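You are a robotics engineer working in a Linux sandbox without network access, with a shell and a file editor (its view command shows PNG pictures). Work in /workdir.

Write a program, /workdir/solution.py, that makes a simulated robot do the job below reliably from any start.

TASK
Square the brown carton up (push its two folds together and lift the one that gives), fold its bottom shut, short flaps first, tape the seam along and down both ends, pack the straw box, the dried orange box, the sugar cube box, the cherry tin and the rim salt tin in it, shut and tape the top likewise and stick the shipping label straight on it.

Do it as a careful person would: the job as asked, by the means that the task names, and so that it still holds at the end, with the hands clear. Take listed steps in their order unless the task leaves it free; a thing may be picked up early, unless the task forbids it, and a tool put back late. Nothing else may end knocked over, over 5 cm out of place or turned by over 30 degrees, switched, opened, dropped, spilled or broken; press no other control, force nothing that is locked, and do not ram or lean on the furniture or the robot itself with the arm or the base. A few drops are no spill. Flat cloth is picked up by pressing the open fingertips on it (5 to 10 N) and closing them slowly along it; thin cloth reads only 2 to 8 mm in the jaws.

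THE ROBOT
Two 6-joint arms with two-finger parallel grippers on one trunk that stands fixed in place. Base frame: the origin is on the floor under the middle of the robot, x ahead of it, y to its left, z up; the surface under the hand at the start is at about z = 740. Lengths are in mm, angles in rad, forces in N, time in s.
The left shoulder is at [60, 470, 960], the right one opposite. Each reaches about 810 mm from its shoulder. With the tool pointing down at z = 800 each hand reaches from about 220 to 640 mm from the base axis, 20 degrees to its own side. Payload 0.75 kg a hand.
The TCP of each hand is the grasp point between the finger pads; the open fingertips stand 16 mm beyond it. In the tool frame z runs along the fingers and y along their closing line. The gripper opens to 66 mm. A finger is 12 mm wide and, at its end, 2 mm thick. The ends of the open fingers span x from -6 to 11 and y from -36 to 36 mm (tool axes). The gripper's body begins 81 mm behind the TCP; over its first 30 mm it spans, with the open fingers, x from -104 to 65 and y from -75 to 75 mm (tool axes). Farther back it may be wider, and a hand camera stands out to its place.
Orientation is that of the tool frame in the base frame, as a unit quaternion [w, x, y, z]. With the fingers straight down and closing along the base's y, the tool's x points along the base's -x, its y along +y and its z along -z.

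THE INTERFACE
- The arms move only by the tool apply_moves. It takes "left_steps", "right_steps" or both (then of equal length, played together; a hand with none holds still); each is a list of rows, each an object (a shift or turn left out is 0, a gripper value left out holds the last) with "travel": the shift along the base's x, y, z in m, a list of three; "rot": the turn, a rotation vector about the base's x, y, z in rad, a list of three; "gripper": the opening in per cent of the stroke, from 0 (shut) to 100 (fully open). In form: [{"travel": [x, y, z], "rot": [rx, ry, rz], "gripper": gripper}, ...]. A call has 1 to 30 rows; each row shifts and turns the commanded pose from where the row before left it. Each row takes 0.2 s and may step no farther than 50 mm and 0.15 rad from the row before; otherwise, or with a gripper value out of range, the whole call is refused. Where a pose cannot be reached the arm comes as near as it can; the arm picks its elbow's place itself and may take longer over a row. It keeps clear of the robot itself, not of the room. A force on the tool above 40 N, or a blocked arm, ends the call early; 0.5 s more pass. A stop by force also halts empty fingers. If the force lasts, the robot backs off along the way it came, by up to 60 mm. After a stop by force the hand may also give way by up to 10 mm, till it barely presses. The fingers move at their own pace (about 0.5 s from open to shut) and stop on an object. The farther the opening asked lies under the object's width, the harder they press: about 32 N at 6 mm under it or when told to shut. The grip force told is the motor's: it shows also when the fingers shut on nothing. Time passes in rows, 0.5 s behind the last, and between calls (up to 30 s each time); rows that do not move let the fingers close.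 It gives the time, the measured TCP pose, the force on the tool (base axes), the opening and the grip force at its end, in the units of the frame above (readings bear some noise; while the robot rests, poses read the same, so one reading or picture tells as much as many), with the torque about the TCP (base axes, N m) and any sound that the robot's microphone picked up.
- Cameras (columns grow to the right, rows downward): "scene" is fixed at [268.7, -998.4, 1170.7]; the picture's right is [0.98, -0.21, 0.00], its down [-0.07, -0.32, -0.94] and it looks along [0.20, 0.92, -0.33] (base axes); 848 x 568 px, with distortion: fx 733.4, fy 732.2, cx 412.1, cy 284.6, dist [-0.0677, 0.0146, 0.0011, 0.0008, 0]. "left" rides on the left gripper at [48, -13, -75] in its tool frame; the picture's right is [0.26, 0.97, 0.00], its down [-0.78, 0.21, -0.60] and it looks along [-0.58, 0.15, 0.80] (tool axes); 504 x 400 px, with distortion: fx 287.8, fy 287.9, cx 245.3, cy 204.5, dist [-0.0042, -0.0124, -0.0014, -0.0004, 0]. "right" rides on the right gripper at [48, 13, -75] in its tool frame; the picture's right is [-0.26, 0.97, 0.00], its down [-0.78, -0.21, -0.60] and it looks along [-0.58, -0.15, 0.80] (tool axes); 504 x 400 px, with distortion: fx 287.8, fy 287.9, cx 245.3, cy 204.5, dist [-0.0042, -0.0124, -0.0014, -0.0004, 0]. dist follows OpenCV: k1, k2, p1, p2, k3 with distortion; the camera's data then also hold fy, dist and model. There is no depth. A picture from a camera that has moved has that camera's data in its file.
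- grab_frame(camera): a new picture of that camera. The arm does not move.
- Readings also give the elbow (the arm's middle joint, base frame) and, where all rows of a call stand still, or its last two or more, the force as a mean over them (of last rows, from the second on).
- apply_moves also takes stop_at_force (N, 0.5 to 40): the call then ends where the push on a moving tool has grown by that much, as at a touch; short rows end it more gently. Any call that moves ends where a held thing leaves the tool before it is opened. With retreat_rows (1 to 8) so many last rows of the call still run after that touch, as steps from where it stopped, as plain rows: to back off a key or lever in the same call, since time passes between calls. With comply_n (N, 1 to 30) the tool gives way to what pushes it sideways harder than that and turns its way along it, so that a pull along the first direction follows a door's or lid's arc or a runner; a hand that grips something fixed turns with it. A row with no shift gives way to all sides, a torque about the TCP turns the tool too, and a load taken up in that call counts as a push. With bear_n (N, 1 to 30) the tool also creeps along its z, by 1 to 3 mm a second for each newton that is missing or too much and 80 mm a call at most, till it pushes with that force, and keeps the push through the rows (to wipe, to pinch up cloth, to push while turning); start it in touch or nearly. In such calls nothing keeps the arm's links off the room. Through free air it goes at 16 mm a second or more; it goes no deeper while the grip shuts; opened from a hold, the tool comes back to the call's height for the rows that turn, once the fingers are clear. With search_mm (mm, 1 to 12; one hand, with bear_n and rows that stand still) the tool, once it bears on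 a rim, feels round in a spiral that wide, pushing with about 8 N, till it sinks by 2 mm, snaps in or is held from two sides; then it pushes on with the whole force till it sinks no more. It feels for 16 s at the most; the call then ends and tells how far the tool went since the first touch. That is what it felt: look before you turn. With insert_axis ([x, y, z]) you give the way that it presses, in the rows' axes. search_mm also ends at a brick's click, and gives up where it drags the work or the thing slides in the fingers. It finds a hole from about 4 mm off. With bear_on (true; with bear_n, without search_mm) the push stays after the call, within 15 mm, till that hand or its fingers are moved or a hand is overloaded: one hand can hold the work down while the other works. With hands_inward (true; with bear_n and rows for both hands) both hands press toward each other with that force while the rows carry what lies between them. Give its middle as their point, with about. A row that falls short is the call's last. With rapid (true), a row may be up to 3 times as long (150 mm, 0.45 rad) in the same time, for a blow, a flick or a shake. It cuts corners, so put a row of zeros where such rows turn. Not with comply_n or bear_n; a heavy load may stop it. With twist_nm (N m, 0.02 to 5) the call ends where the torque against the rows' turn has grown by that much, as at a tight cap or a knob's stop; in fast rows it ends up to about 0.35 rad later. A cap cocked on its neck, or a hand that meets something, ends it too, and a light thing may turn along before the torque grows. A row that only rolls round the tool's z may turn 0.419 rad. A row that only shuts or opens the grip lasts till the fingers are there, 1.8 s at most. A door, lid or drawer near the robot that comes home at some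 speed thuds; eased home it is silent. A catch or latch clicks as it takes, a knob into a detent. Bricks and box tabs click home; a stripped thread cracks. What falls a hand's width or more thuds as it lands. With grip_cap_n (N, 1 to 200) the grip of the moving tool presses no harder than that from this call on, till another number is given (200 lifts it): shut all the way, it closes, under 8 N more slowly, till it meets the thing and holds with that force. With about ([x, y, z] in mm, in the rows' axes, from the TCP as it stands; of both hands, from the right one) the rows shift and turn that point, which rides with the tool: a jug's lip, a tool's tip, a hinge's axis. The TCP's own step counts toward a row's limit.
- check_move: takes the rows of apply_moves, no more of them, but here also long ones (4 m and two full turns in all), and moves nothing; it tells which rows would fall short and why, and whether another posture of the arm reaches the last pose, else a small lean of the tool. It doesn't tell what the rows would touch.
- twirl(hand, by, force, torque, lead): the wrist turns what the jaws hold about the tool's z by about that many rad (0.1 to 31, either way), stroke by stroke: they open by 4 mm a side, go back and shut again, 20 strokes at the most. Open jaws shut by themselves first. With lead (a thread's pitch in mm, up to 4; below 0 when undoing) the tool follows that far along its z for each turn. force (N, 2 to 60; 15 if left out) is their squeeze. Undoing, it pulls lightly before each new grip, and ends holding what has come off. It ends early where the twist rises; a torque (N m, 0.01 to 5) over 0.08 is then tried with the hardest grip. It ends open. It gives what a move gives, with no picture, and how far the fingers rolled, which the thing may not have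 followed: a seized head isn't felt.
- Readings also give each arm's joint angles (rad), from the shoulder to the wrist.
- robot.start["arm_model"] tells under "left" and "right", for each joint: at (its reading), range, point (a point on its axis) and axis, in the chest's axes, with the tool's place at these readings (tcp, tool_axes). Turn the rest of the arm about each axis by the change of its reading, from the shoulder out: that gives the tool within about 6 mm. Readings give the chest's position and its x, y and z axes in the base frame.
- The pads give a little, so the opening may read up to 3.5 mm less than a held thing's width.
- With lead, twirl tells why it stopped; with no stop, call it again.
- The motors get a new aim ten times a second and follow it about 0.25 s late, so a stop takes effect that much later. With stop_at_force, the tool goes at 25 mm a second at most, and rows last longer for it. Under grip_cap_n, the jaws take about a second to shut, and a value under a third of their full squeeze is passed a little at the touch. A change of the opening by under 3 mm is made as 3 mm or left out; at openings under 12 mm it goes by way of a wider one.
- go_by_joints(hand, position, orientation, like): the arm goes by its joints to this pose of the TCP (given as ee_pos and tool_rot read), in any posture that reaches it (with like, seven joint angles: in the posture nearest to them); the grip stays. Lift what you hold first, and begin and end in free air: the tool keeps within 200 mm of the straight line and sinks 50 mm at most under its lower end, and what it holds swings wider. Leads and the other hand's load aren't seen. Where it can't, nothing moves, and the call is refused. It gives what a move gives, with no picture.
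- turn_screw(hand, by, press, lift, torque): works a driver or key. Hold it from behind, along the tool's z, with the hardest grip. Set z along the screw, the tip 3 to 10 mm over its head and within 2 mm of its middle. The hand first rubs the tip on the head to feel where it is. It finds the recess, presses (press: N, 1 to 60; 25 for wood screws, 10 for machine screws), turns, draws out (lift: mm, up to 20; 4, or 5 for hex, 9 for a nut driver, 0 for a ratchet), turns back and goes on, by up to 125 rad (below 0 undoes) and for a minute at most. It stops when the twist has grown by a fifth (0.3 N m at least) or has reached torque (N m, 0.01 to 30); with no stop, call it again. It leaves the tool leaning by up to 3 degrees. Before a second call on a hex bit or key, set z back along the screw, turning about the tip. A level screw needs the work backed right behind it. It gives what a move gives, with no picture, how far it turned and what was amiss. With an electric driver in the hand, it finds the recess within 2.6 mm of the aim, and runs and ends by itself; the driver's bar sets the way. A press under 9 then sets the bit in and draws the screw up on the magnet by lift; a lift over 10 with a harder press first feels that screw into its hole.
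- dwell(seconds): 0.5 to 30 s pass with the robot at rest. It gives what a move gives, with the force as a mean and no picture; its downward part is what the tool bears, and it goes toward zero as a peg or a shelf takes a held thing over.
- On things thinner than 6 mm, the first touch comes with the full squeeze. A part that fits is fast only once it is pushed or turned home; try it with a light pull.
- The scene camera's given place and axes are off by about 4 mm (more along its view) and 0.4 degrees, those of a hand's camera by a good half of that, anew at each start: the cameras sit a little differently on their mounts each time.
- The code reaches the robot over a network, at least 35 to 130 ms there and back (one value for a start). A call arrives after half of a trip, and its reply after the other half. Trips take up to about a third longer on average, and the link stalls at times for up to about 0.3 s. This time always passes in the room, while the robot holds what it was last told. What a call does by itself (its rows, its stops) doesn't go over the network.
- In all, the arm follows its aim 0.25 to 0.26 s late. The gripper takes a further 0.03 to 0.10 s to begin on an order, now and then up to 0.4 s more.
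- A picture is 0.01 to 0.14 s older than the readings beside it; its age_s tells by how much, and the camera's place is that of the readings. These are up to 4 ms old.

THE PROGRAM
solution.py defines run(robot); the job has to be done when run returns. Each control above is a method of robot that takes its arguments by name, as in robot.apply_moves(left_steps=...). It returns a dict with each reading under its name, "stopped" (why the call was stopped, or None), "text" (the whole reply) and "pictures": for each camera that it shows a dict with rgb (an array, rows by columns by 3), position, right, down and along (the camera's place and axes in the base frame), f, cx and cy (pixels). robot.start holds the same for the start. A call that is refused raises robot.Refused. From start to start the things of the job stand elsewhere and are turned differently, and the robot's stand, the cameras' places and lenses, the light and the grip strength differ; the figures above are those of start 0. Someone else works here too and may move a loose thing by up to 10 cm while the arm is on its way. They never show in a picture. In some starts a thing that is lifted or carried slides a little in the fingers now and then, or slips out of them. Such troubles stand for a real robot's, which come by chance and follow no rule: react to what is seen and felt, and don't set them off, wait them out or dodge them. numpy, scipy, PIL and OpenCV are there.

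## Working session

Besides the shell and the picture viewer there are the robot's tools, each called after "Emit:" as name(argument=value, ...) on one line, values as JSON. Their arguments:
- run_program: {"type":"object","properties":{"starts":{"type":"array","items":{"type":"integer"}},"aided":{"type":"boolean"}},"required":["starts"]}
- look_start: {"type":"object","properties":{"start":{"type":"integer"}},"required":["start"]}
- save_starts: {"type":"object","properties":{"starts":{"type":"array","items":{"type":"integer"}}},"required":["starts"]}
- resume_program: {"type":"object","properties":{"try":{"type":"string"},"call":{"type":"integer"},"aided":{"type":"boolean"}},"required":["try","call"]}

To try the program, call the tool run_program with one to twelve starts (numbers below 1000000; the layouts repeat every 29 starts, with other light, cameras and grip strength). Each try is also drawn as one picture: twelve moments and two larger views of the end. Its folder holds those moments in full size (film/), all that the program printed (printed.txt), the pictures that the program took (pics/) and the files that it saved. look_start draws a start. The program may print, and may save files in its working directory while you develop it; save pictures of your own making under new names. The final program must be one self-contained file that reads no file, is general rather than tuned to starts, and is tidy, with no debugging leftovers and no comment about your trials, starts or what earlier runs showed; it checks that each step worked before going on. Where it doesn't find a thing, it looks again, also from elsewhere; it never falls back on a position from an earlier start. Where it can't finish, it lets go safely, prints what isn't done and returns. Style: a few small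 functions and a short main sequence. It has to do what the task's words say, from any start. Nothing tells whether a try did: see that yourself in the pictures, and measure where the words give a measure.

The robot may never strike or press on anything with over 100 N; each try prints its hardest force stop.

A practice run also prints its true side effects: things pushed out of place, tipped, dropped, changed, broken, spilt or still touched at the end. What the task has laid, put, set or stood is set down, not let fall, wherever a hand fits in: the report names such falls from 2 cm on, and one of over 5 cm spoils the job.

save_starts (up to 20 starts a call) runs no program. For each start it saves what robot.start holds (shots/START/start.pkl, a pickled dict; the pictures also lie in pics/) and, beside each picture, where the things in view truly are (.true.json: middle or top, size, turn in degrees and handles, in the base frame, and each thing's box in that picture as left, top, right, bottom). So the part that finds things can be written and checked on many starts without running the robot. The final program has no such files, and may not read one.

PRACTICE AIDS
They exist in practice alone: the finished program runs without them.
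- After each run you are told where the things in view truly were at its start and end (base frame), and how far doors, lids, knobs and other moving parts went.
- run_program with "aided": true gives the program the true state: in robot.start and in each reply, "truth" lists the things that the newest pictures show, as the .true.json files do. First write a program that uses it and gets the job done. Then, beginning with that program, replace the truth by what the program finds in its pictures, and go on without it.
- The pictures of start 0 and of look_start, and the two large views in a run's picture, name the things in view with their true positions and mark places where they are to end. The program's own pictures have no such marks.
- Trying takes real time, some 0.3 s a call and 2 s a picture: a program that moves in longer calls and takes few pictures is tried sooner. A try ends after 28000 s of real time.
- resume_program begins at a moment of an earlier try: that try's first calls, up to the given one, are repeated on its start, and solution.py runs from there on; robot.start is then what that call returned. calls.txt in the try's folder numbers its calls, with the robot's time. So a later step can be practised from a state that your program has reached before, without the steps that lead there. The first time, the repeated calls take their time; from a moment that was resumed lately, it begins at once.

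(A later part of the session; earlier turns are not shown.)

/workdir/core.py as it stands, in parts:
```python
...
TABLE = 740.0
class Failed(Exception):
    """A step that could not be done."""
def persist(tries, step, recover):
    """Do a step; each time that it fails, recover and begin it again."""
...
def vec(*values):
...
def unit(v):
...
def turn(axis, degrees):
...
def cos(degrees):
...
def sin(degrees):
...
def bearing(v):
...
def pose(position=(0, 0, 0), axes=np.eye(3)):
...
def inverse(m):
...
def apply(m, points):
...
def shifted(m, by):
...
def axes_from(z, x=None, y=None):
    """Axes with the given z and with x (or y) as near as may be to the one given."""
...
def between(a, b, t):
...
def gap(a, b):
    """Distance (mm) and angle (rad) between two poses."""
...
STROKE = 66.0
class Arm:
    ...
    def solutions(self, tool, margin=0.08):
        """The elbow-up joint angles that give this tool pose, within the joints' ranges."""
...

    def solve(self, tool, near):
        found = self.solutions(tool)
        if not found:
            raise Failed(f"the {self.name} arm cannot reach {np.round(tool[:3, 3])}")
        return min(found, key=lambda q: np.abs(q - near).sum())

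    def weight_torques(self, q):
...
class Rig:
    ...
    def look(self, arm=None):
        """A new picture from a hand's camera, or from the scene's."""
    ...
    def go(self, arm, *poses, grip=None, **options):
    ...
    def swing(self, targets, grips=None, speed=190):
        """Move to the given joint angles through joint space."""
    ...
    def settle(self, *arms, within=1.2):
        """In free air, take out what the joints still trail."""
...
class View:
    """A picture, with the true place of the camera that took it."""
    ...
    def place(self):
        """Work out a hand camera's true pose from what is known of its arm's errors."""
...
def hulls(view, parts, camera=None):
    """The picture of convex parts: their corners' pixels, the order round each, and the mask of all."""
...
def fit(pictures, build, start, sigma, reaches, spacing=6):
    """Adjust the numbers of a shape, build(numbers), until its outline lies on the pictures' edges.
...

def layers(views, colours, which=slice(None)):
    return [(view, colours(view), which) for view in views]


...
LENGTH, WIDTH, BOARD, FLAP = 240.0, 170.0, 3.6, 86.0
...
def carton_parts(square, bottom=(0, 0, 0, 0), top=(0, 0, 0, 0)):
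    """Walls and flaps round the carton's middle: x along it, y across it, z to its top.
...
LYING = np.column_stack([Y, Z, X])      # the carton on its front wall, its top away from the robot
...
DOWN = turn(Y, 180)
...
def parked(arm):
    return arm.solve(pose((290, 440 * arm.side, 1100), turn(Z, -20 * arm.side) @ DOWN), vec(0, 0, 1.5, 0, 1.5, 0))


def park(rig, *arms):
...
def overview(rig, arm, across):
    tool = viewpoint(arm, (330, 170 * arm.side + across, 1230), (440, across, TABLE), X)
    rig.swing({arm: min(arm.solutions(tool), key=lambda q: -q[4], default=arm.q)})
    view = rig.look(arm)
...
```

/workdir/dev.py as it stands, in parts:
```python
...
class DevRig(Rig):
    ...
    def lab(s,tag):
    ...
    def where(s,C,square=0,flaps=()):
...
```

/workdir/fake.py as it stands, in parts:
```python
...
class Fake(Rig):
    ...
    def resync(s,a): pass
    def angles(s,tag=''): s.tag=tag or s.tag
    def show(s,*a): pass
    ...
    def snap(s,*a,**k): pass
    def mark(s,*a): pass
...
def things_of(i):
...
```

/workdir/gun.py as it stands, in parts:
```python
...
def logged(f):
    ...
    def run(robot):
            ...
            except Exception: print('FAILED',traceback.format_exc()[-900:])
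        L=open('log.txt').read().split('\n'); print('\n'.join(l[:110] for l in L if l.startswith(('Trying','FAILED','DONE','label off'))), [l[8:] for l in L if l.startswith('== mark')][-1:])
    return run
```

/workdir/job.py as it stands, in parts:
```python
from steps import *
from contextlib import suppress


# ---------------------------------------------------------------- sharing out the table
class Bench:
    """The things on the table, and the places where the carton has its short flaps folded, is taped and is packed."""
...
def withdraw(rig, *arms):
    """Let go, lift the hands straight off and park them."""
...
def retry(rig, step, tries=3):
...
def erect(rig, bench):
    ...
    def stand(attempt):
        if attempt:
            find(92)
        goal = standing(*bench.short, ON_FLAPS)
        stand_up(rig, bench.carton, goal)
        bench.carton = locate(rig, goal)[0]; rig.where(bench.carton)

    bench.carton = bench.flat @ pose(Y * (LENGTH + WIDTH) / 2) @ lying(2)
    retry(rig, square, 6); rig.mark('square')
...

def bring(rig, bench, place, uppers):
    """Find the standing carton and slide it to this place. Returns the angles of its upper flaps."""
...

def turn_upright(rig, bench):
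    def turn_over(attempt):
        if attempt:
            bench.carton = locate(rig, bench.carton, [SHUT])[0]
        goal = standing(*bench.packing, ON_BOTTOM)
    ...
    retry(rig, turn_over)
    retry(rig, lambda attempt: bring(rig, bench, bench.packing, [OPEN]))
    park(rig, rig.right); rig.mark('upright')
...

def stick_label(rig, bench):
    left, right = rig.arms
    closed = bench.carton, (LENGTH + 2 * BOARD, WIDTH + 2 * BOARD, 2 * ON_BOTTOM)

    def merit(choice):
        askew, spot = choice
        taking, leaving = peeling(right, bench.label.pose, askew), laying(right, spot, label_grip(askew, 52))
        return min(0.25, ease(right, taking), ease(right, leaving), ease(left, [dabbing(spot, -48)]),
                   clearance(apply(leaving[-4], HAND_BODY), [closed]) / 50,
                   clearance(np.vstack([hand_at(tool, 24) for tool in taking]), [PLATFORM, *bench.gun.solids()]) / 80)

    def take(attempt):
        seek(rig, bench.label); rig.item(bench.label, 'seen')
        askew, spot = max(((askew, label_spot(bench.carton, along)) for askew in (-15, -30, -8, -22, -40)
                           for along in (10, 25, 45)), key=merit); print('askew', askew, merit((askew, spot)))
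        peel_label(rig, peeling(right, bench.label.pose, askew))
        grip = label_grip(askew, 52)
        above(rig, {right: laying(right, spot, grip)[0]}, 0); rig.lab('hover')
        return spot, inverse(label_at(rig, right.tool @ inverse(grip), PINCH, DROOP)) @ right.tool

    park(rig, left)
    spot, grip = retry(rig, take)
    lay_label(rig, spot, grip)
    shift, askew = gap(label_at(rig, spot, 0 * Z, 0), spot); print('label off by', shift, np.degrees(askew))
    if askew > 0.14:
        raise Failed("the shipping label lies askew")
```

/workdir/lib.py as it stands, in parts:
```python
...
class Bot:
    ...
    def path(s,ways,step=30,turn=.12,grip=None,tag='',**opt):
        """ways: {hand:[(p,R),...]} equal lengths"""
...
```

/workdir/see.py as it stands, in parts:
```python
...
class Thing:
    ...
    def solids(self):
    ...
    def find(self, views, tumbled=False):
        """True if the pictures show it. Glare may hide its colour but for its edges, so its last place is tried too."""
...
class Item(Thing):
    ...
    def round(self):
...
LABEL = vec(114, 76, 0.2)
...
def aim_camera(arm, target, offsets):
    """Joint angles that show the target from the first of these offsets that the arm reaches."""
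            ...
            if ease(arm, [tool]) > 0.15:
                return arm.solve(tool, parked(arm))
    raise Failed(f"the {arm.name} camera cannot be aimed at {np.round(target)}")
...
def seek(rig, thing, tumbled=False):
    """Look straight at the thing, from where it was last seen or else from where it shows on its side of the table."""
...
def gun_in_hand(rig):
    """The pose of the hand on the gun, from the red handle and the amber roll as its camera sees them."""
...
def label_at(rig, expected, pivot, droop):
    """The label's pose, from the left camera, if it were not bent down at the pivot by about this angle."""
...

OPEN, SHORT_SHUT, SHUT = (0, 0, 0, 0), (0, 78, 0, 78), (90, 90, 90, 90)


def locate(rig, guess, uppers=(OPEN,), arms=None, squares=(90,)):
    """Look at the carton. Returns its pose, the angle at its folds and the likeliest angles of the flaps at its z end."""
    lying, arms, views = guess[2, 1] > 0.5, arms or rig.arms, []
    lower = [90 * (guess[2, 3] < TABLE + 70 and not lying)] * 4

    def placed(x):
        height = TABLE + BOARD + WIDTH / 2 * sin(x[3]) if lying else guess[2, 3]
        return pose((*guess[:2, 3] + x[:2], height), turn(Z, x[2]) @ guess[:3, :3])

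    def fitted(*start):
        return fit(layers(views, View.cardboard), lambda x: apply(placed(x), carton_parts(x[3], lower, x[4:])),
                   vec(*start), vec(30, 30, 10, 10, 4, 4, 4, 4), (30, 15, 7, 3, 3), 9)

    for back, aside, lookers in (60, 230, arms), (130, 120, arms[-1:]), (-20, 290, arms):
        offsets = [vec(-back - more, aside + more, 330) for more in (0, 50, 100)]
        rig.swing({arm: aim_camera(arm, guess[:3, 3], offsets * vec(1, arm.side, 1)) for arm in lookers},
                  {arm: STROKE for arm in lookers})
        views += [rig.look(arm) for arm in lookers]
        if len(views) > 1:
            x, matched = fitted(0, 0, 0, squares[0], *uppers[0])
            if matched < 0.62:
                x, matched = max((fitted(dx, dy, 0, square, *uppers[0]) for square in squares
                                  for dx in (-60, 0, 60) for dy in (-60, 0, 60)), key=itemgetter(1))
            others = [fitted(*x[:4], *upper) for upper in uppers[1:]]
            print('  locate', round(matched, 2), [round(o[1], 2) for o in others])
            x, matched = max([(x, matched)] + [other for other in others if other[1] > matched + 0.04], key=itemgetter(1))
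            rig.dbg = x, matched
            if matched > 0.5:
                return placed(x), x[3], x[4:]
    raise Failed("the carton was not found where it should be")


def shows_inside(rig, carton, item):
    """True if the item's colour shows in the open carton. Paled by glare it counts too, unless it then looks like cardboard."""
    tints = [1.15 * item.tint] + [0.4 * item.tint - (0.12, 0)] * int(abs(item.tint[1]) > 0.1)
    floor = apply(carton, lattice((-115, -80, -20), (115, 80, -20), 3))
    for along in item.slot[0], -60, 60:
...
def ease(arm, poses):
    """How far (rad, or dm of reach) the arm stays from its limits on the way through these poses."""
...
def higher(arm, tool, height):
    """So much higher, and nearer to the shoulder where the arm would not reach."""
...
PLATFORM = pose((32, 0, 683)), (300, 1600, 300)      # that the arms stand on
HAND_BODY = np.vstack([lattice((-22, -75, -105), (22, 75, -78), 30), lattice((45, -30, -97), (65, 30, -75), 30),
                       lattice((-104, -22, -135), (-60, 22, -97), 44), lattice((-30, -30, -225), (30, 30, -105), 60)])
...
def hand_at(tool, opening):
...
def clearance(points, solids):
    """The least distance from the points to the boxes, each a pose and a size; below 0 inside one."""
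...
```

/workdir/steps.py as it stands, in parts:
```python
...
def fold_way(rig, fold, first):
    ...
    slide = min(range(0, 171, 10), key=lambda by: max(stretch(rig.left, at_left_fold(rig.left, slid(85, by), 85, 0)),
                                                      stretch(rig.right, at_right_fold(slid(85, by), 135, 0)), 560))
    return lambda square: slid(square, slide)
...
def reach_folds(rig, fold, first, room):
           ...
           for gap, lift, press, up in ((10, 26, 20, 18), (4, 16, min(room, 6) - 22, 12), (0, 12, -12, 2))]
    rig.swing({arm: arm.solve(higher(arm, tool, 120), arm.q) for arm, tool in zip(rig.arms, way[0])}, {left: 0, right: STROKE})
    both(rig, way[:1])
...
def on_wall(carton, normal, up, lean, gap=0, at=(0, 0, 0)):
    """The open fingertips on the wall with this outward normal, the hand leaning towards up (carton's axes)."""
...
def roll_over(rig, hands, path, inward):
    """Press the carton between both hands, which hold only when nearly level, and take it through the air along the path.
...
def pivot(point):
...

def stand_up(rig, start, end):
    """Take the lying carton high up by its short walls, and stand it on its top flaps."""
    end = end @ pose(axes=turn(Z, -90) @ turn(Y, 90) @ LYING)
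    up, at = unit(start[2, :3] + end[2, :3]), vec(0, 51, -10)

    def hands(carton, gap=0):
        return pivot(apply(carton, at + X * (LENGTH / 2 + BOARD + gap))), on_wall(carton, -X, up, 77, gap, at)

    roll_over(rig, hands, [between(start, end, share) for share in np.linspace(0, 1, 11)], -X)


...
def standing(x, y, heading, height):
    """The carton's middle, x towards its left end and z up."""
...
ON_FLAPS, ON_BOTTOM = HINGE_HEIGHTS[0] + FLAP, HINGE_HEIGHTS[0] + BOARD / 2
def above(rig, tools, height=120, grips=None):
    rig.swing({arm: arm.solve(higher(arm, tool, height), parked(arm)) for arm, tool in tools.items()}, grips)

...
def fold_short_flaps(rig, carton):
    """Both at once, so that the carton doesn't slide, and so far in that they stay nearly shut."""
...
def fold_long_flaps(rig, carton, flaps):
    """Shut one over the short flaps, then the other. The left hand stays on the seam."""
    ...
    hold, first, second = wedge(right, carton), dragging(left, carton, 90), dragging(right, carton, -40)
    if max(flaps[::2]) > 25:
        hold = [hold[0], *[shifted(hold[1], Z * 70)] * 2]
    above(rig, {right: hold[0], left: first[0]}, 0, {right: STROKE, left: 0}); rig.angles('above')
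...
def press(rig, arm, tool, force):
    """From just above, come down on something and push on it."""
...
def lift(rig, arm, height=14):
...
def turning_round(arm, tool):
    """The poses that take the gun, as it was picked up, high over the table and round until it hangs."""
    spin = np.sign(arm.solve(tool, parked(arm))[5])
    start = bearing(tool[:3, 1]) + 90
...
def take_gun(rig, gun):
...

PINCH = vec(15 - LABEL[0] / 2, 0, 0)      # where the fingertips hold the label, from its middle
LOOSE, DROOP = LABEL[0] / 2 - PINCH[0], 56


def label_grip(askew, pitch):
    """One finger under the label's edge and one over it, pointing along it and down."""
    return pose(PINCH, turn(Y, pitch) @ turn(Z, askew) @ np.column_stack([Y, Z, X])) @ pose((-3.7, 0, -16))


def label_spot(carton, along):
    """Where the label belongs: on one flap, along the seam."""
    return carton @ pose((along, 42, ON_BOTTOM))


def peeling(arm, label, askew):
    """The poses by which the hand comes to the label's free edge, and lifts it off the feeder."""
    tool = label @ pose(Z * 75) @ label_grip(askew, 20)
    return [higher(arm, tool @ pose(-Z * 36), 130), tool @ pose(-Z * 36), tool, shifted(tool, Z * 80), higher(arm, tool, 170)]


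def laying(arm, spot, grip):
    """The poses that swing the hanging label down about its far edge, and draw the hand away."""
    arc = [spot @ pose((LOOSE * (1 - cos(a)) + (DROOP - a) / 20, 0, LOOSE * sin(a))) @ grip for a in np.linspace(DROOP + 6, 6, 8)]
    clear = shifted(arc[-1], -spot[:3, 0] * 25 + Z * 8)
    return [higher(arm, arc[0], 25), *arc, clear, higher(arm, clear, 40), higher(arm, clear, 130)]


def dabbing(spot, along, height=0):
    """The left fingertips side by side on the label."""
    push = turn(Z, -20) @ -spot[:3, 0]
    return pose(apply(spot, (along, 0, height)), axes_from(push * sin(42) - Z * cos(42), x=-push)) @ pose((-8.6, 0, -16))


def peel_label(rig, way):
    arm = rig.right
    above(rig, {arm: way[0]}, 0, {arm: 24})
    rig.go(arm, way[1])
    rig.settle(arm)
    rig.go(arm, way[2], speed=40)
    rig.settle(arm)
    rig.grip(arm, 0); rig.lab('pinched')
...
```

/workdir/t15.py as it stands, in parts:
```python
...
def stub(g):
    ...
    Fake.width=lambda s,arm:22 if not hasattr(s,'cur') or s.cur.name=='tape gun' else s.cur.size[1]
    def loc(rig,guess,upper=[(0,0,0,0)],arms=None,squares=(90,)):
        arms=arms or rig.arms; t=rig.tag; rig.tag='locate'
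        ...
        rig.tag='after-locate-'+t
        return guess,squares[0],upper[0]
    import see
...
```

```bash
cd /workdir && sed -i 's/\\\[(\.+?)\\\]/\\[([^\\]]+)\\]/' t20.py && python3 t20.py 092_start0 092_start11 092_start24
```

```text
t0 215 [ 2 -2  0 -2] open:0 r:-6905 l:-6773 short:-13678 sprung:-19993 sb:-15572 sf:-18010 shut:-22354 f50:-20861 k50:-21155
t0 226 [ 2 78  0 79] open:-10725 r:-4642 l:-6083 short:0 sprung:-10085 sb:-3025 sf:-7158 shut:-9579 f50:-10302 k50:-9761
t0 241 [ 2 14 -1 79] open:-12236 r:-5432 l:-6804 short:0 sprung:-14945 sb:-9500 sf:-5458 shut:-13377 f50:-14312 k50:-14196
t0 251 [ 2 13  1  7] open:-11931 r:-5130 l:-6800 short:0 sprung:-15226 sb:-9615 sf:-5623 shut:-13711 f50:-14639 k50:-14492
t0 266 [ 1  4  0 78] open:-10482 r:-4630 l:-5851 short:0 sprung:-10496 sb:-3114 sf:-7530 shut:-10170 f50:-10919 k50:-10167
t0 277 [ 1 78  0 78] open:-10947 r:-4726 l:-6221 short:0 sprung:-11004 sb:-3347 sf:-7786 shut:-10584 f50:-11277 k50:-10731
t0 292 [-1 78  0 79] open:-12306 r:-5459 l:-6847 short:0 sprung:-15465 sb:-9541 sf:-5940 shut:-13960 f50:-14893 k50:-14739
t0 332 [90 89 90 89] open:-35013 r:-24653 l:-28158 short:-17798 sprung:-3815 sb:-15558 sf:-6012 shut:0 f50:-432 k50:-3190
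t0 383 [89 85 84 90] open:-27049 r:-20090 l:-22279 short:-15321 sprung:-2489 sb:-8412 sf:-9419 shut:0 f50:-1109 k50:-1210
t0 402 [2 1 2 0] open:0 r:-4260 l:-3993 short:-8252 sprung:-24922 sb:-16722 sf:-16451 shut:-27759 f50:-26572 k50:-26365
t0 540 [2 0 2 0] open:0 r:-4004 l:-3360 short:-7363 sprung:-24193 sb:-15956 sf:-15601 shut:-26883 f50:-25772 k50:-25560
t0 552 [ 2 -1  0  1] open:0 r:-3652 l:-4247 short:-7899 sprung:-14733 sb:-9608 sf:-13024 shut:-17148 f50:-16102 k50:-15817
t0 563 [ 2 79  0 79] open:-5798 r:-2150 l:-3647 short:0 sprung:-11572 sb:-3752 sf:-7821 shut:-10067 f50:-10928 k50:-10739
t0 578 [ 0 78  0 79] open:-10715 r:-5276 l:-5439 short:0 sprung:-13585 sb:-9335 sf:-4250 shut:-12092 f50:-12954 k50:-12864
t0 616 [92 90 92 87] open:-33458 r:-25519 l:-25066 short:-17127 sprung:-3698 sb:-16273 sf:-4551 shut:0 f50:-473 k50:-2994
t0 668 [92 86 87 91] open:-26597 r:-21269 l:-21737 short:-16409 sprung:-2573 sb:-8607 sf:-10375 shut:0 f50:-1165 k50:-1226
11 148 [-1 -2  0  0] open:0 r:-6274 l:-6361 short:-12634 sprung:-23428 sb:-13481 sf:-22125 shut:-25507 f50:-24037 k50:-24642
11 159 [-1 78 -1 78] open:-10987 r:-4893 l:-6094 short:0 sprung:-15582 sb:-4087 sf:-11551 shut:-14784 f50:-15422 k50:-15372
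11 170 [-2 77 -2 78] open:-11819 r:-5267 l:-6553 short:0 sprung:-16926 sb:-9567 sf:-7371 shut:-15685 f50:-16647 k50:-16164
11 211 [89 86 91 88] open:-32078 r:-22499 l:-26376 short:-16797 sprung:-3748 sb:-14955 sf:-5542 shut:0 f50:-517 k50:-3036
11 258 [86 86 84 86] open:-26339 r:-19741 l:-21937 short:-15339 sprung:-2583 sb:-8506 sf:-9441 shut:0 f50:-1082 k50:-1323
11 277 [2 1 1 0] open:0 r:-3200 l:-5821 short:-9021 sprung:-24613 sb:-17445 sf:-16189 shut:-27359 f50:-26146 k50:-26076
11 384 [2 1 1 0] open:0 r:-2898 l:-5735 short:-8634 sprung:-23741 sb:-16818 sf:-15557 shut:-26482 f50:-25252 k50:-25205
11 395 [2 1 0 1] open:0 r:-2515 l:-3706 short:-6221 sprung:-16234 sb:-7435 sf:-15020 shut:-17982 f50:-17057 k50:-17245
11 405 [ 1 78  0 78] open:-4616 r:-1299 l:-3317 short:0 sprung:-14246 sb:-3764 sf:-10482 shut:-13090 f50:-13454 k50:-13949
11 416 [-1 78 -1 78] open:-10282 r:-5319 l:-4963 short:0 sprung:-16060 sb:-9118 sf:-6941 shut:-14830 f50:-15706 k50:-15328
11 458 [92 89 91 88] open:-30403 r:-22253 l:-23637 short:-15487 sprung:-3240 sb:-14736 sf:-3992 shut:0 f50:-370 k50:-2676
11 505 [89 86 83 86] open:-24500 r:-19569 l:-19912 short:-14982 sprung:-2191 sb:-8367 sf:-8805 shut:0 f50:-1051 k50:-1002
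24 157 [ 1 -1  2  0] open:0 r:-5789 l:-6086 short:-11875 sprung:-19622 sb:-12027 sf:-19178 shut:-21503 f50:-20149 k50:-20649
24 168 [ 2 78  1 78] open:-12005 r:-6093 l:-5912 short:0 sprung:-12387 sb:-2451 sf:-10025 shut:-10947 f50:-12232 k50:-11539
24 182 [ 1 78 -1 75] open:-10174 r:-5795 l:-4379 short:0 sprung:-16334 sb:-10153 sf:-6192 shut:-15388 f50:-16069 k50:-15851
24 227 [88 85 89 88] open:-26426 r:-19449 l:-20189 short:-13212 sprung:-2486 sb:-12129 sf:-3536 shut:0 f50:-294 k50:-1993
24 275 [88 85 89 84] open:-22272 r:-18038 l:-16756 short:-12522 sprung:-1861 sb:-7481 sf:-6912 shut:0 f50:-963 k50:-705
24 294 [2 1 1 0] open:0 r:-3064 l:-5731 short:-8795 sprung:-23830 sb:-17203 sf:-15422 shut:-26561 f50:-25332 k50:-25306
24 415 [2 0 1 0] open:0 r:-3256 l:-5087 short:-8343 sprung:-23565 sb:-16762 sf:-15145 shut:-26265 f50:-25070 k50:-25018
24 427 [ 1 -1  1  0] open:0 r:-2470 l:-3750 short:-6220 sprung:-15511 sb:-6976 sf:-14761 shut:-17272 f50:-16383 k50:-16466
24 438 [ 0 27  1  3] open:-3434 r:-401 l:-3032 short:0 sprung:-12150 sb:-2223 sf:-9923 shut:-11603 f50:-11801 k50:-11987
24 453 [ 0 78  0 79] open:-8517 r:-4918 l:-3599 short:0 sprung:-15876 sb:-9725 sf:-6152 shut:-14783 f50:-15575 k50:-15243
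24 495 [90 88 91 87] open:-24865 r:-19736 l:-17849 short:-12720 sprung:-2872 sb:-13171 sf:-2421 shut:0 f50:-423 k50:-2299
24 544 [90 82 79 86] open:-21117 r:-17825 l:-16288 short:-12996 sprung:-2008 sb:-8102 sf:-6902 shut:0 f50:-1092 k50:-822
```

```bash
cd /workdir && for f in core see steps job; do cp $f.py ${f}_093.py; done && python3 - <<'EOF'
import re
def sub(f,a,b,n=1):
    s=open(f).read(); assert s.count(a)>=1,(f,a); assert n==0 or s.count(a)==n,(f,a,s.count(a)); open(f,'w').write(s.replace(a,b))
sub('core.py','''    def solve(self, tool, near):
        found = self.solutions(tool)
        if not found:
            raise Failed(f"the {self.name} arm cannot reach {np.round(tool[:3, 3])}")
        return min(found, key=lambda q: np.abs(q - near).sum())
''','''    def solve(self, tool, near=None):
        """The joint angles nearest to the given ones, or else those with the wrist bent the usual way."""
        found = self.solutions(tool)
        if not found:
            raise Failed(f"the {self.name} arm cannot reach {np.round(tool[:3, 3])}")
        return found[0] if near is None else min(found, key=lambda q: np.abs(q - near).sum())
''')
sub('core.py',"@ DOWN), vec(0, 0, 1.5, 0, 1.5, 0))","@ DOWN))")
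sub('core.py',"rig.swing({arm: min(arm.solutions(tool), key=lambda q: -q[4], default=arm.q)})","rig.swing({arm: arm.solve(tool)})")
sub('core.py','''def layers(views''','''def overlap(views, colours, parts):
    """How many more pixels of their own colour than of another these parts cover."""
    return sum((hulls(view, parts)[2] * np.subtract(*colours(view))).sum() for view in views)


def layers(views''')
sub('see.py',"return arm.solve(tool, parked(arm))","return arm.solve(tool)")
sub('steps.py',"arm.solve(higher(arm, tool, height), parked(arm))","arm.solve(higher(arm, tool, height))")
sub('steps.py',"rig.swing({arm: arm.solve(higher(arm, tool, 120), arm.q) for arm, tool in zip(rig.arms, way[0])}, {left: 0, right: STROKE})","above(rig, dict(zip(rig.arms, way[0])), 120, {left: 0, right: STROKE})")
sub('steps.py',"arm.solve(tool, parked(arm))[5]","arm.solve(tool)[5]")
s=open('see.py').read()
a=s.index('OPEN, SHORT_SHUT, SHUT ='); b=s.index('def shows_inside')
s=s[:a]+'''OPEN, SHORT_SHUT, SHUT = (0, 0, 0, 0), (0, 78, 0, 78), (90, 90, 90, 90)
FLAP_STATES = [OPEN, (0, 0, 0, 78), (0, 78, 0, 0), SHORT_SHUT, (0, 80, 50, 80), (50, 80, 0, 80), (50, 80, 50, 80), SHUT]


def locate(rig, guess, upper=OPEN, arms=None, squares=(90,)):
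    """Look at the carton. Returns its pose, the angle at its folds and the state of the flaps at its z end."""
    lying, arms, views = guess[2, 1] > 0.5, arms or rig.arms, []
    lower = [90 * (guess[2, 3] < TABLE + 70 and not lying)] * 4

    def placed(x):
        height = TABLE + BOARD + WIDTH / 2 * sin(x[3]) if lying else guess[2, 3]
        return pose((*guess[:2, 3] + x[:2], height), turn(Z, x[2]) @ guess[:3, :3])

    def shape(x):
        return apply(placed(x), carton_parts(x[3], lower, x[4:]))

    def fitted(*start):
        return fit(layers(views, View.cardboard), shape, vec(*start), vec(30, 30, 10, 10, 4, 4, 4, 4), (30, 15, 7, 3, 3), 9)

    for back, aside, lookers in (60, 230, arms), (130, 120, arms[-1:]), (-20, 290, arms):
        offsets = [vec(-back - more, aside + more, 330) for more in (0, 50, 100)]
        rig.swing({arm: aim_camera(arm, guess[:3, 3], offsets * vec(1, arm.side, 1)) for arm in lookers},
                  {arm: STROKE for arm in lookers})
        views += [rig.look(arm) for arm in lookers]
        if len(views) > 1:
            x, matched = fitted(0, 0, 0, squares[0], *upper)
            if matched < 0.62:
                x, matched = max((fitted(dx, dy, 0, square, *upper) for square in squares
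                                  for dx in (-60, 0, 60) for dy in (-60, 0, 60)), key=itemgetter(1))
            flaps = max(FLAP_STATES, key=lambda state: overlap(views, View.cardboard, shape(np.r_[x[:4], state])))
            if flaps != upper and not lying:
                x, matched = fitted(*x[:4], *flaps)
            rig.dbg = x, matched
            if matched > 0.5:
                return placed(x), x[3], flaps
    raise Failed("the carton was not found where it should be")


'''+s[b:]
open('see.py','w').write(s)

s=open('job.py').read()
a=s.index('def bring('); b=s.index('def turn_upright')
s=s[:a]+'''def bring(rig, bench, place, upper):
    """Find the standing carton and slide it to this place. Returns the state of its upper flaps."""
    goal = standing(*place, bench.carton[2, 3] - TABLE)
    for _ in range(4):
        bench.carton, square, upper = locate(rig, bench.carton, upper); rig.where(bench.carton, square, upper)
        if np.all(np.less(gap(bench.carton, goal), (15, 0.1))) or any(upper[::2]):
            return upper
        swivel(rig, bench.carton, goal)
        bench.carton = goal
    raise Failed("the carton could not be slid into place")


def tape(rig, bench):
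    """Tape the seam that the left hand holds shut. The gun goes back to its place whatever comes of it."""
    right, gun = rig.right, bench.gun
    lifted = persist(3, lambda attempt: take_gun(rig, gun), lambda: withdraw(rig, right))
    distance, angle = gap(gun.pose, bench.gun_home)
    gun.pose = bench.gun_home = between(gun.pose, bench.gun_home, 1 / max(1, distance / 30, angle / 0.3))
    try:
        rig.go(right, *turning_round(right, lifted)); rig.gun('hanging')
        grip = gun_in_hand(rig); print('in hand', rig.dbg); rig.mark('gun')
        tape_seam(rig, bench.carton, grip)
    finally:
        if has_gun(rig):
            put_gun_back(rig, gun.pose)


def close_end(rig, bench):
    def short_flaps(attempt):
        bring(rig, bench, bench.short, OPEN)
        fold_short_flaps(rig, bench.carton); rig.mark('short')
        if not all(bring(rig, bench, bench.taping, SHORT_SHUT)[1::2]):
            raise Failed("a short flap did not stay folded")

    def seam(attempt):
        flaps = bring(rig, bench, bench.taping, FLAP_STATES[-2]) if attempt else SHORT_SHUT
        fold_long_flaps(rig, bench.carton, flaps); rig.mark('long')
        check_shut([rig.right])
        tape(rig, bench)
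        lift(rig, rig.left, 100)
        check_shut(rig.arms)

    def check_shut(arms):
        bench.carton, square, flaps = locate(rig, bench.carton, SHUT, arms); rig.where(bench.carton, square, flaps)
        if flaps != SHUT:
            raise Failed("a long flap did not stay shut")

    retry(rig, short_flaps); rig.mark('swivelled')
    retry(rig, seam); rig.mark('taped')


'''+s[b:]
s=s.replace("locate(rig, bench.carton, [SHUT])","locate(rig, bench.carton, SHUT)").replace("bench.packing, [OPEN])","bench.packing, OPEN)")
s=s.replace('''        if attempt:
            find(92)
        goal =''','''        if attempt:
            find(92)
        if clearance(hand_at(at_ends(bench.carton, 22)[1], STROKE), bench.label.solids()) < 25:
            nudge(rig, bench.carton, 70)
            bench.carton = bench.carton @ pose(X * 70)
            find(92)
        goal =''')
open('job.py','w').write(s)

sub('steps.py','''def stand_up(rig, start, end):
    """Take the lying carton high up by its short walls, and stand it on its top flaps."""
    end = end @ pose(axes=turn(Z, -90) @ turn(Y, 90) @ LYING)
    up, at = unit(start[2, :3] + end[2, :3]), vec(0, 51, -10)

    def hands(carton, gap=0):
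        return pivot(apply(carton, at + X * (LENGTH / 2 + BOARD + gap))), on_wall(carton, -X, up, 77, gap, at)

    roll_over(rig, hands, [between(start, end, share) for share in np.linspace(0, 1, 11)], -X)
''','''def nudge(rig, carton, by):
    """Push the lying carton so far to the left."""
    start, end = (on_wall(carton, -X, Y, 45, gap) for gap in (20, -by))
    above(rig, {rig.right: start}, 150, {rig.right: STROKE})
    rig.go(rig.right, start)
    rig.go(rig.right, end, shifted(end, carton[:3, 0] * -20), speed=50)
    lift(rig, rig.right, 150)


def at_ends(carton, gap=0):
    """Both hands high up on the lying carton's short walls."""
    at = vec(0, 51, -10)
    return pivot(apply(carton, at + X * (LENGTH / 2 + BOARD + gap))), on_wall(carton, -X, unit(Y - Z), 77, gap, at)


def stand_up(rig, start, end):
    """Stand the lying carton on its top flaps."""
    end = end @ pose(axes=turn(Z, -90) @ turn(Y, 90) @ LYING)
    roll_over(rig, at_ends, [between(start, end, share) for share in np.linspace(0, 1, 11)], -X)
''')
sub('steps.py',"135, 0)), 560))","135, 0)), 572))")
sub('steps.py',"    if max(flaps[::2]) > 25:\n","    if any(flaps[::2]):\n")

s=open('steps.py').read()
a=s.index('PINCH = vec(')
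s=s[:a]+'''PINCH = vec(15 - LABEL[0] / 2, 0, 0)      # where the fingertips hold the label, from its middle
STIFF, LOOSE = 23, 76      # beyond them, so much of it stays straight and so much hangs
STEEP, DROOP = 52, 58      # the hand's pitch when it lays the label, and the label's


def label_grip(askew, pitch):
    """One finger under the label's edge and one over it, pointing along it and down."""
    return pose(PINCH, turn(Y, pitch) @ turn(Z, askew) @ np.column_stack([Y, Z, X])) @ pose((-3.7, 0, -16))


def label_spot(carton, along):
    """Where the label belongs: on one flap, along the seam."""
    return carton @ pose((along, 42, ON_BOTTOM))


def peeling(arm, label, askew, pitch):
    """The poses by which the hand comes to the label's free edge, and lifts it off the feeder."""
    tool = label @ pose(Z * 75) @ label_grip(askew, pitch)
    return [higher(arm, tool @ pose(-Z * 36), 130), tool @ pose(-Z * 36), tool, shifted(tool, Z * 80), higher(arm, tool, 170)]


def laying(arm, spot, grip):
    """The poses that swing the hanging label down about its far edge, and draw the hand away."""
    arc = [spot @ pose((STIFF * (1 - cos(STEEP)) + LOOSE * (1 - cos(a)), 0, STIFF * sin(STEEP) + LOOSE * sin(a) + a / 12)) @ grip
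           for a in np.linspace(DROOP + 4, 0, 8)]
    clear = shifted(arc[-1], -spot[:3, 0] * 30 + Z * 4)
    return [higher(arm, arc[0], 25), *arc, clear, higher(arm, clear, 40), higher(arm, clear, 130)]


def dabbing(spot, along, height=0):
    """The left fingertips side by side on the label."""
    push = turn(Z, -20) @ -spot[:3, 0]
    return pose(apply(spot, (along, 0, height)), axes_from(push * sin(42) - Z * cos(42), x=-push)) @ pose((-8.6, 0, -16))


def peel_label(rig, way):
    arm = rig.right
    above(rig, {arm: way[0]}, 0, {arm: 28})
    rig.go(arm, way[1])
    rig.settle(arm)
    rig.go(arm, way[2], speed=40)
    rig.settle(arm)
    rig.grip(arm, 0); rig.lab('pinched')
    rig.go(arm, *way[3:], speed=60); rig.lab('peeled')


def lay_label(rig, spot, grip):
    """Lay the label down, hold it with the left hand while the right one comes free, and press it on all along."""
    left, right = rig.arms
    way = laying(right, spot, grip)

    def dab(opening, *alongs):
        for along in alongs:
            lift(rig, left)
            rig.go(left, dabbing(spot, along, 14), grip=opening)
            press(rig, left, dabbing(spot, along), 8); rig.lab('dabbed')

    above(rig, {left: dabbing(spot, 42)}, 130, {left: 44})
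    rig.go(right, way[1])
    rig.settle(right)
    rig.go(right, *way[2:-3], speed=40); rig.lab('laid'); rig.show('', left)
    dab(44, 42, 20, 0)
    rig.go(right, right.goal @ pose(Y * 5), grip=13); rig.lab('opened')
    rig.go(right, *way[-3:-1], speed=30); rig.lab('drawn'); rig.show('', left)
    rig.go(right, way[-1])
    park(rig, right)
    dab(44, -24, -44)
    dab(6, -44, -15, 15, 44)
    lift(rig, left, 120)
'''
open('steps.py','w').write(s)
EOF
cat t17.py; cat lay.py | head -30
```

```text
from fake import *
from job import *
PLATFORM=(pose((32,0,683)),(300,1600,300))
def lg(a,p): return pose(PINCH, turn(Y, p) @ turn(Z, a) @ np.column_stack([Y, Z, X])) @ pose((-3.7, 0, -16))
def dab(spot,carton,along,lean,height=0):
    push=turn(Z,-25)@-carton[:3,0]
    return pose(apply(spot,(along,0,height)),axes_from(push*sin(lean)-Z*cos(lean),x=-push))@pose((-8.6,0,-16))
def peel(arm,label,grip,back):
    tool=label@pose(Z*75)@grip
    return [higher(arm, tool @ pose(-Z * back), 130), tool @ pose(-Z * back), tool, shifted(tool, Z * 80), higher(arm, tool, 170)]
ask=(-45,-30,-15,0,15,30)
print(' '*22,*[f'{a:5d}' for a in ask]*3)
for i in range(29):
    g=Fake(i); items,gun,lab,F=things_of(i); R=g.right
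    foreign=[v for k,v in g.O.items() if k not in('label','feeder','roll','handle','nose','platform','table','leaflet') and k not in [t.name for t in items]]
    row=[]
    for pt in 20,32,45:
      for a in ask:
        grip=lg(a,pt); w=peel(R,lab.pose,grip,40); P=np.vstack([hand_at(t,24) for t in w])
        e,p,gn,fo=ease(R,w)*100,clearance(P,[PLATFORM]),clearance(P,gun.solids()),clearance(P,foreign)
        m=min(e,p,gn,fo); row.append(f'{min(m,99):4.0f}'+'epgf'[int(np.argmin([e,p,gn,fo]))] if m>-99 else '    -')
      row.append('|')
    print(f'{i:2d} {lab.pose[0,3]:4.0f} {lab.pose[1,3]:5.0f} {(bearing(lab.pose[:3,0])+90)%180-90:4.0f} {F[0,3]:4.0f}',*row)
for x,y in (410,-70),(380,-35),(465,-70):
    carton=standing(x,y,60,ON_BOTTOM); closed=carton,(LENGTH+2*BOARD,WIDTH+2*BOARD,2*ON_BOTTOM)
    for flip in 0,:
      for along in 40,15,0:
        spot=carton@pose((along,42,ON_BOTTOM),turn(Z,flip)); row=[]
        for pt in 32,45,55:
          for a in ask:
            w=laying(spot,lg(a,pt)); P=np.vstack([hand_at(t,24) for t in w])
            d=dab(spot,carton,32,38)
            v=[ease(R,w)*100,clearance(P,[PLATFORM]),clearance(apply(w[-3],HAND_BODY),[closed]),cdist(P,hand_at(d,44)).min(),100*ease(g.left,[dab(spot,carton,s,38) for s in(-46,46)])]
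            row.append(f'{min(*v,99):4.0f}'+'epchl'[int(np.argmin(v))] if min(v)>-99 else '    '+'epchl'[int(np.argmin(v))])
          row.append('|')
        print(f'{x} {y} {flip:3d} {along:4d}      ',*row)
from dev import *
import json,glob
def truth(i):
    t={}
    for f in glob.glob(f'/workdir/shots/{i}/pics/*.true.json'):
        for x in json.load(open(f))['things']: t[x['name']]=x
    return t
def flat(t):
    k='brown carton inside'
    if 'brown carton' in t: c=t['brown carton']; p=vec(*c['centre'][:2],0); h=c['yaw']+90
    else: c=t[k]; h=c['yaw']+90; p=vec(*c['top'][:2],0)+turn(Z,h)@X*45
    p=p-turn(Z,h)@Y*85; return p[0],p[1],h
if __name__=='__main__':
  W=np.full((5*330,6*330,3),255,np.uint8)
  for i in range(29):
    t=truth(i); x,y,h=flat(t); im=W[(i//6)*330:(i//6+1)*330,(i%6)*330:(i%6+1)*330]
    px=lambda p:np.round(np.stack([165-p[...,1]/4.4,300-(p[...,0]-100)/3.2*.727-60],-1)).astype(np.int32)
    def rect(x,y,h,a,b,col): cv2.polylines(im,[px(apply(on_table(x,y,h),[(-a/2,-b/2,0),(a/2,-b/2,0),(a/2,b/2,0),(-a/2,b/2,0)]))],True,col,1)
    rect(x,y,h,274,410,(0,90,160)); rect(100,0,0,164,1400,(90,90,90))
    for k,v in t.items():
        if 'carton' not in k and 'size' in v and 'centre' in v: rect(*v['centre'][:2],v['yaw'],*v['size'][:2],(0,0,255) if 'gun' in k else (200,0,0) if 'label' in k else (0,130,0))
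    cv2.circle(im,tuple(px(vec(450,0,0))),2,(0,0,0),-1); cv2.putText(im,f'{i}: {x:.0f},{y:.0f},{h:.0f}',(5,40),0,.55,(0,0,0),1)
  cv2.imwrite('v/lay.png',np.vstack([W[r*330+20:r*330+240] for r in range(5)]))
```

```bash
cd /workdir && cat > t21.py <<'EOF'
from fake import *
from job import *
ask=(-45,-30,-22,-15,-8,0,10)
print(' '*22,*[f'{a:5d}' for a in ask]*2)
for i in range(29):
    g=Fake(i); items,gun,lab,F=things_of(i); R=g.right
    foreign=[v for k,v in g.O.items() if k not in('label','feeder','roll','handle','nose','platform','table','leaflet') and k not in [t.name for t in items]]
    row=[]
    for pt in 20,30:
      for a in ask:
        w=peeling(R,lab.pose,a,pt); P=np.vstack([hand_at(t,28) for t in w])
        e,p,gn,fo=ease(R,w)*100,clearance(P,[PLATFORM]),clearance(P,gun.solids()),clearance(P,foreign)
        m=min(e,p,gn,fo); row.append(f'{min(m,99):4.0f}'+'epgf'[int(np.argmin([e,p,gn,fo]))] if m>-99 else '    -')
      row.append('|')
    print(f'{i:2d} {lab.pose[0,3]:4.0f} {lab.pose[1,3]:5.0f} {(bearing(lab.pose[:3,0])+90)%180-90:4.0f} {F[0,3]:4.0f}',*row)
for x,y in (410,-70),(380,-35),(465,-70):
    carton=standing(x,y,60,ON_BOTTOM); closed=carton,(LENGTH+2*BOARD,WIDTH+2*BOARD,2*ON_BOTTOM)
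    for along in 45,25,10:
        spot=label_spot(carton,along); row=[]
        for a in ask:
            w=laying(R,spot,label_grip(a,52)); P=np.vstack([hand_at(t,24) for t in w])
            v=[ease(R,w)*100,clearance(P,[PLATFORM]),clearance(apply(w[-4],HAND_BODY),[closed]),cdist(hand_at(w[-4],13),hand_at(dabbing(spot,0),44)).min(),100*ease(g.left,[dabbing(spot,s) for s in(-46,46)])]
            row.append(f'{min(*v,99):4.0f}'+'epchl'[int(np.argmin(v))] if min(v)>-99 else '    '+'epchl'[int(np.argmin(v))])
        print(f'{x} {y} {along:4d}          ',*row)
EOF
python3 t21.py
```

```text
                         -45   -30   -22   -15    -8     0    10   -45   -30   -22   -15    -8     0    10
 0  565  -505    0  475   -7g   -0g   11g   26g    4e    7e   43e |   -2g   11e   14e   22e    4e    4e   30e |
 1  454  -432    2  458   30p   31p   31p   31e   25e    4e   19e |   21e   17e   14e   12e   11e    1e   16e |
 2  565  -455    0  475   -5g    6g   23g   35g   24e     -   22e |    2g    9e   11e   14e   18e     -   17e |
 3  515  -455    0  425   -7g   20g   34g   43g   26e     -   22e |   11g   14e   14e   16e   20e     -   18e |
 4  603  -524  -19  466   -5g   11g   32g   38g   46g   39e    3e |     -    1e    3e    5e    9e   18e   -0e |
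 5  615  -415  -13  378   -1g   17g   26g   36g   48e   48e   22e |     -     -    1e    4e    6e   12e   10e |
 6  442  -594   34  421    6p   15p   21p   27p   33p   39p   50p |   22e   43e   52p   56p   62p   71p   66e |
 7  465  -455    0  375    0g   26g   36p   32e   26e     -   24e |    8g   16e   14e   12e   14e     -   20e |
 8  515  -455    0  425   -5g   16g   24g   33g   26e     -   22e |    4g   14e   14e   16e   20e     -   18e |
 9  615  -355    0  525   -3g   23g   32g   41g   50e   33e     - |     -     -     -    1e    4e   13e     - |
10  515  -455    0  425   -8g    6g   20g   27g   26e     -   22e |   -1g   14e   14e   16e   20e     -   18e |
11  564  -554   32  396     -   36e   58e   61e   58e   55e   48e |    5e   25e   40e   55e   68e   64e   56e |
12  386  -570  -25  461   25g   20p   16p   14p     -     -     - |   27e   21e   16e    9e     -     -     - |
13  470  -509   -7  443   17g   42g   41e   34e   27e     -   26e |   19e   16e   14e   13e   17e     -   22e |
14  565  -505    0  475   -8g   -7g    5g   19g    4e    7e   43e |   -2g   10g   14e   22e    4e    4e   30e |
15  565  -505    0  475   -5g    7g   27g   28e    4e    7e   43e |    2g   11e   14e   22e    4e    4e   30e |
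16  390  -481  -34  391   -8g   19g   22g   20p   17p   12p    5p |   -2g   20g   32g   35e   26p   15p    5p |
17  478  -448    8  422   33p   33p   36e   27e    0e   13e   36e |   18e   15e   14e   18e    2e    9e   38e |
18  565  -505    0  475    8g   31g   46g   28e    4e    7e   43e |    9g   11e   14e   22e    4e    4e   30e |
19  465  -555    0  375   -5g    2g   21g     -   11e   32e   36p |    2g   16e   20e    4e    5e   30e   44e |
20  565  -505    0  475   -5g    3g   21g   28e    4e    7e   43e |    2g   11e   14e   22e    4e    4e   30e |
21  502  -482  -26  404   17g   37g   45e   49e   55e   53e   43e |   15e   18e   19e   21e   23e   26e   31e |
22  553  -491    5  383   26g   47g   40e   16e     -   20e   41f |   12e   14e   18e   15e     -   13e   40e |
23  407  -463  -18  434    6g   25p   23p   21p   17p   12p     - |   12g   27e   26e   23e   17p   12p     - |
24  411  -461   29  397     -     -     -   15p   20p   27p   30p |   14e     -     -     -   24p   32p   44p |
25  557  -450    9  435   41e   56e   43e   19e     -   17e   52e |   11e   13e   17e   16e     -   11e   38e |
26  538  -546   33  384     -   39e   61p   63e   61e   58e   52e |    2e   28e   43e   59e   72e   68e   61e |
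27  515  -455    0  425   -3g   24g   36g   46g   26e     -   22e |   11g   14e   14e   16e   20e     -   18e |
28  496  -475  -28  385  -13g   -8g    2g    7g   16g   21g   33g |   -7g    6g   16g   22e   24e   28e   38e |
410 -70   45             24l   24l   24l   24l   24l   21e    8e
410 -70   25             25l   25l   25l   25h   24h   13e    6e
410 -70   10             27l   26h   25h   25h   24h   13e    5e
380 -35   45             20l   20l   20l   20l   20l   20l   12e
380 -35   25             20l   20l   20l   20l   20l   18e   11e
380 -35   10             20l   20l   20l   20l   20l   13e    9e
465 -70   45             23l   23l   23l   23l   13e    7e     e
465 -70   25             25l   25l   25l   14e   13e     e     e
465 -70   10             15l   15l   15l   13e   13e     e     e
```

```bash
cd /workdir && python3 - <<'EOF'
s=open('job.py').read()
a=s.index('def stick_label')
s=s[:a]+'''def stick_label(rig, bench):
    left, right = rig.arms
    closed = bench.carton, (LENGTH + 2 * BOARD, WIDTH + 2 * BOARD, 2 * ON_BOTTOM)

    def merit(askew, pitch, along):
        spot = label_spot(bench.carton, along)
        taking, leaving = peeling(right, bench.label.pose, askew, pitch), laying(right, spot, label_grip(askew, STEEP))
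        hand = np.vstack([hand_at(tool, 28) for tool in taking])
        return min(0.22, ease(right, taking), ease(right, leaving), ease(left, [dabbing(spot, -44)]),
                   clearance(apply(leaving[-4], HAND_BODY), [closed]) / 50,
                   clearance(hand, bench.gun.solids()) / 90, (clearance(hand, [PLATFORM]) - 18) / 50)

    def take(attempt):
        seek(rig, bench.label); rig.item(bench.label, 'seen')
        choices = product((-15, -30, -8, -22, 0, -45), (20, 30), (25, 10, 45))
        askew, pitch, along = max((choice for choice in choices if choice[:2] not in tried), key=lambda choice: merit(*choice)); print('askew', askew, pitch, along, merit(askew, pitch, along))
        tried.append((askew, pitch))
        peel_label(rig, peeling(right, bench.label.pose, askew, pitch))
        grip = label_grip(askew, STEEP)
        above(rig, {right: laying(right, label_spot(bench.carton, along), grip)[0]}, 0); rig.lab('hover')
        return along, inverse(label_at(rig, right.tool @ inverse(grip), PINCH, DROOP)) @ right.tool

    tried = []
    park(rig, left)
    along, grip = retry(rig, take)
    lay_label(rig, label_spot(bench.carton, along), grip)
    spot = label_spot(locate(rig, bench.carton, SHUT)[0], along)
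    shift, askew = gap(label_at(rig, spot, 0 * Z, 0), spot); print('label off by', shift, np.degrees(askew)); rig.lab('end'); rig.angles()
    if askew > 0.14:
        raise Failed("the shipping label lies askew")


JOB = [("clearing the carton's way", make_room),
       ("squaring the carton up", erect),
       ("shutting and taping the bottom", close_end),
       ("turning the carton upright", turn_upright),
       ("packing the five things", fill),
       ("shutting and taping the top", close_end),
       ("sticking the label on", stick_label)]


def run(robot):
    rig, to_do = Rig(robot), list(JOB)
    try:
        bench = Bench(rig); rig.mem['bench'] = bench; rig.mark('bench')
        while to_do:
            to_do[0][1](rig, bench)
            to_do.pop(0)
        print("The carton is packed, taped and labelled.")
    except Failed as trouble:
        print(f"Stopped, as {trouble}. Not done: {'; '.join(name for name, _ in to_do)}."); rig.snap()
    with suppress(Failed):
        withdraw(rig, *rig.arms)
'''
s=s.replace("from contextlib import suppress\n","from contextlib import suppress\nfrom itertools import product\n")
s=s.replace("            put_gun_back(rig, gun.pose)\n","            persist(2, lambda attempt: put_gun_back(rig, gun.pose), lambda: rig.resync(right))\n")
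open('job.py','w').write(s)
s=open('gun.py').read()
s=s.replace("('Trying','FAILED','DONE','label off')","('Trying','FAILED','Stopped','The carton','label off')")
open('gun.py','w').write(s)
s=open('t15.py').read()
s=s.replace("def loc(rig,guess,upper=[(0,0,0,0)],","def loc(rig,guess,upper=(0,0,0,0),").replace("squares[0],upper[0]","squares[0],upper")
open('t15.py','w').write(s)
EOF
cat > whole.py <<'EOF'
import sys; sys.path.insert(0,'/workdir')
from gun import *
import job
job.Rig=DevRig
run=logged(job.run)
EOF
cp whole.py solution.py; OMP_NUM_THREADS=1 OPENBLAS_NUM_THREADS=1 python3 t15.py | grep -v l-box
```

```text
   r-platform/roll_over@above 5:2 24:2 
   l-jointstep/pick_up@dri-gripped 6:2 
   r-handle/reach_folds@after-locate-after-cleared 6:6 21:-10 
   l-leaflet/pick_up@rim-seen 10:0 
   l-leaflet/pick_up@sug-gripped 11:-2 
   r-roll/reach_folds@after-locate-after-cleared 11:-19 
   r-roll/break_open@after-locate-after-cleared 11:-15 
   l-cherry tin/overbend@85 14:5 
   r-leaflet/pick_up@sug-seen 19:-2 
   r-handle/break_open@after-locate-after-cleared 21:-8 
   l-leaflet/pick_up@sug-seen 22:4 27:2 
   r-roll/roll_over@down 24:-13 
   l-reach/pick_up@che-left 26:5 
   l-range/pick_up@rim-seen 26:5 
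```

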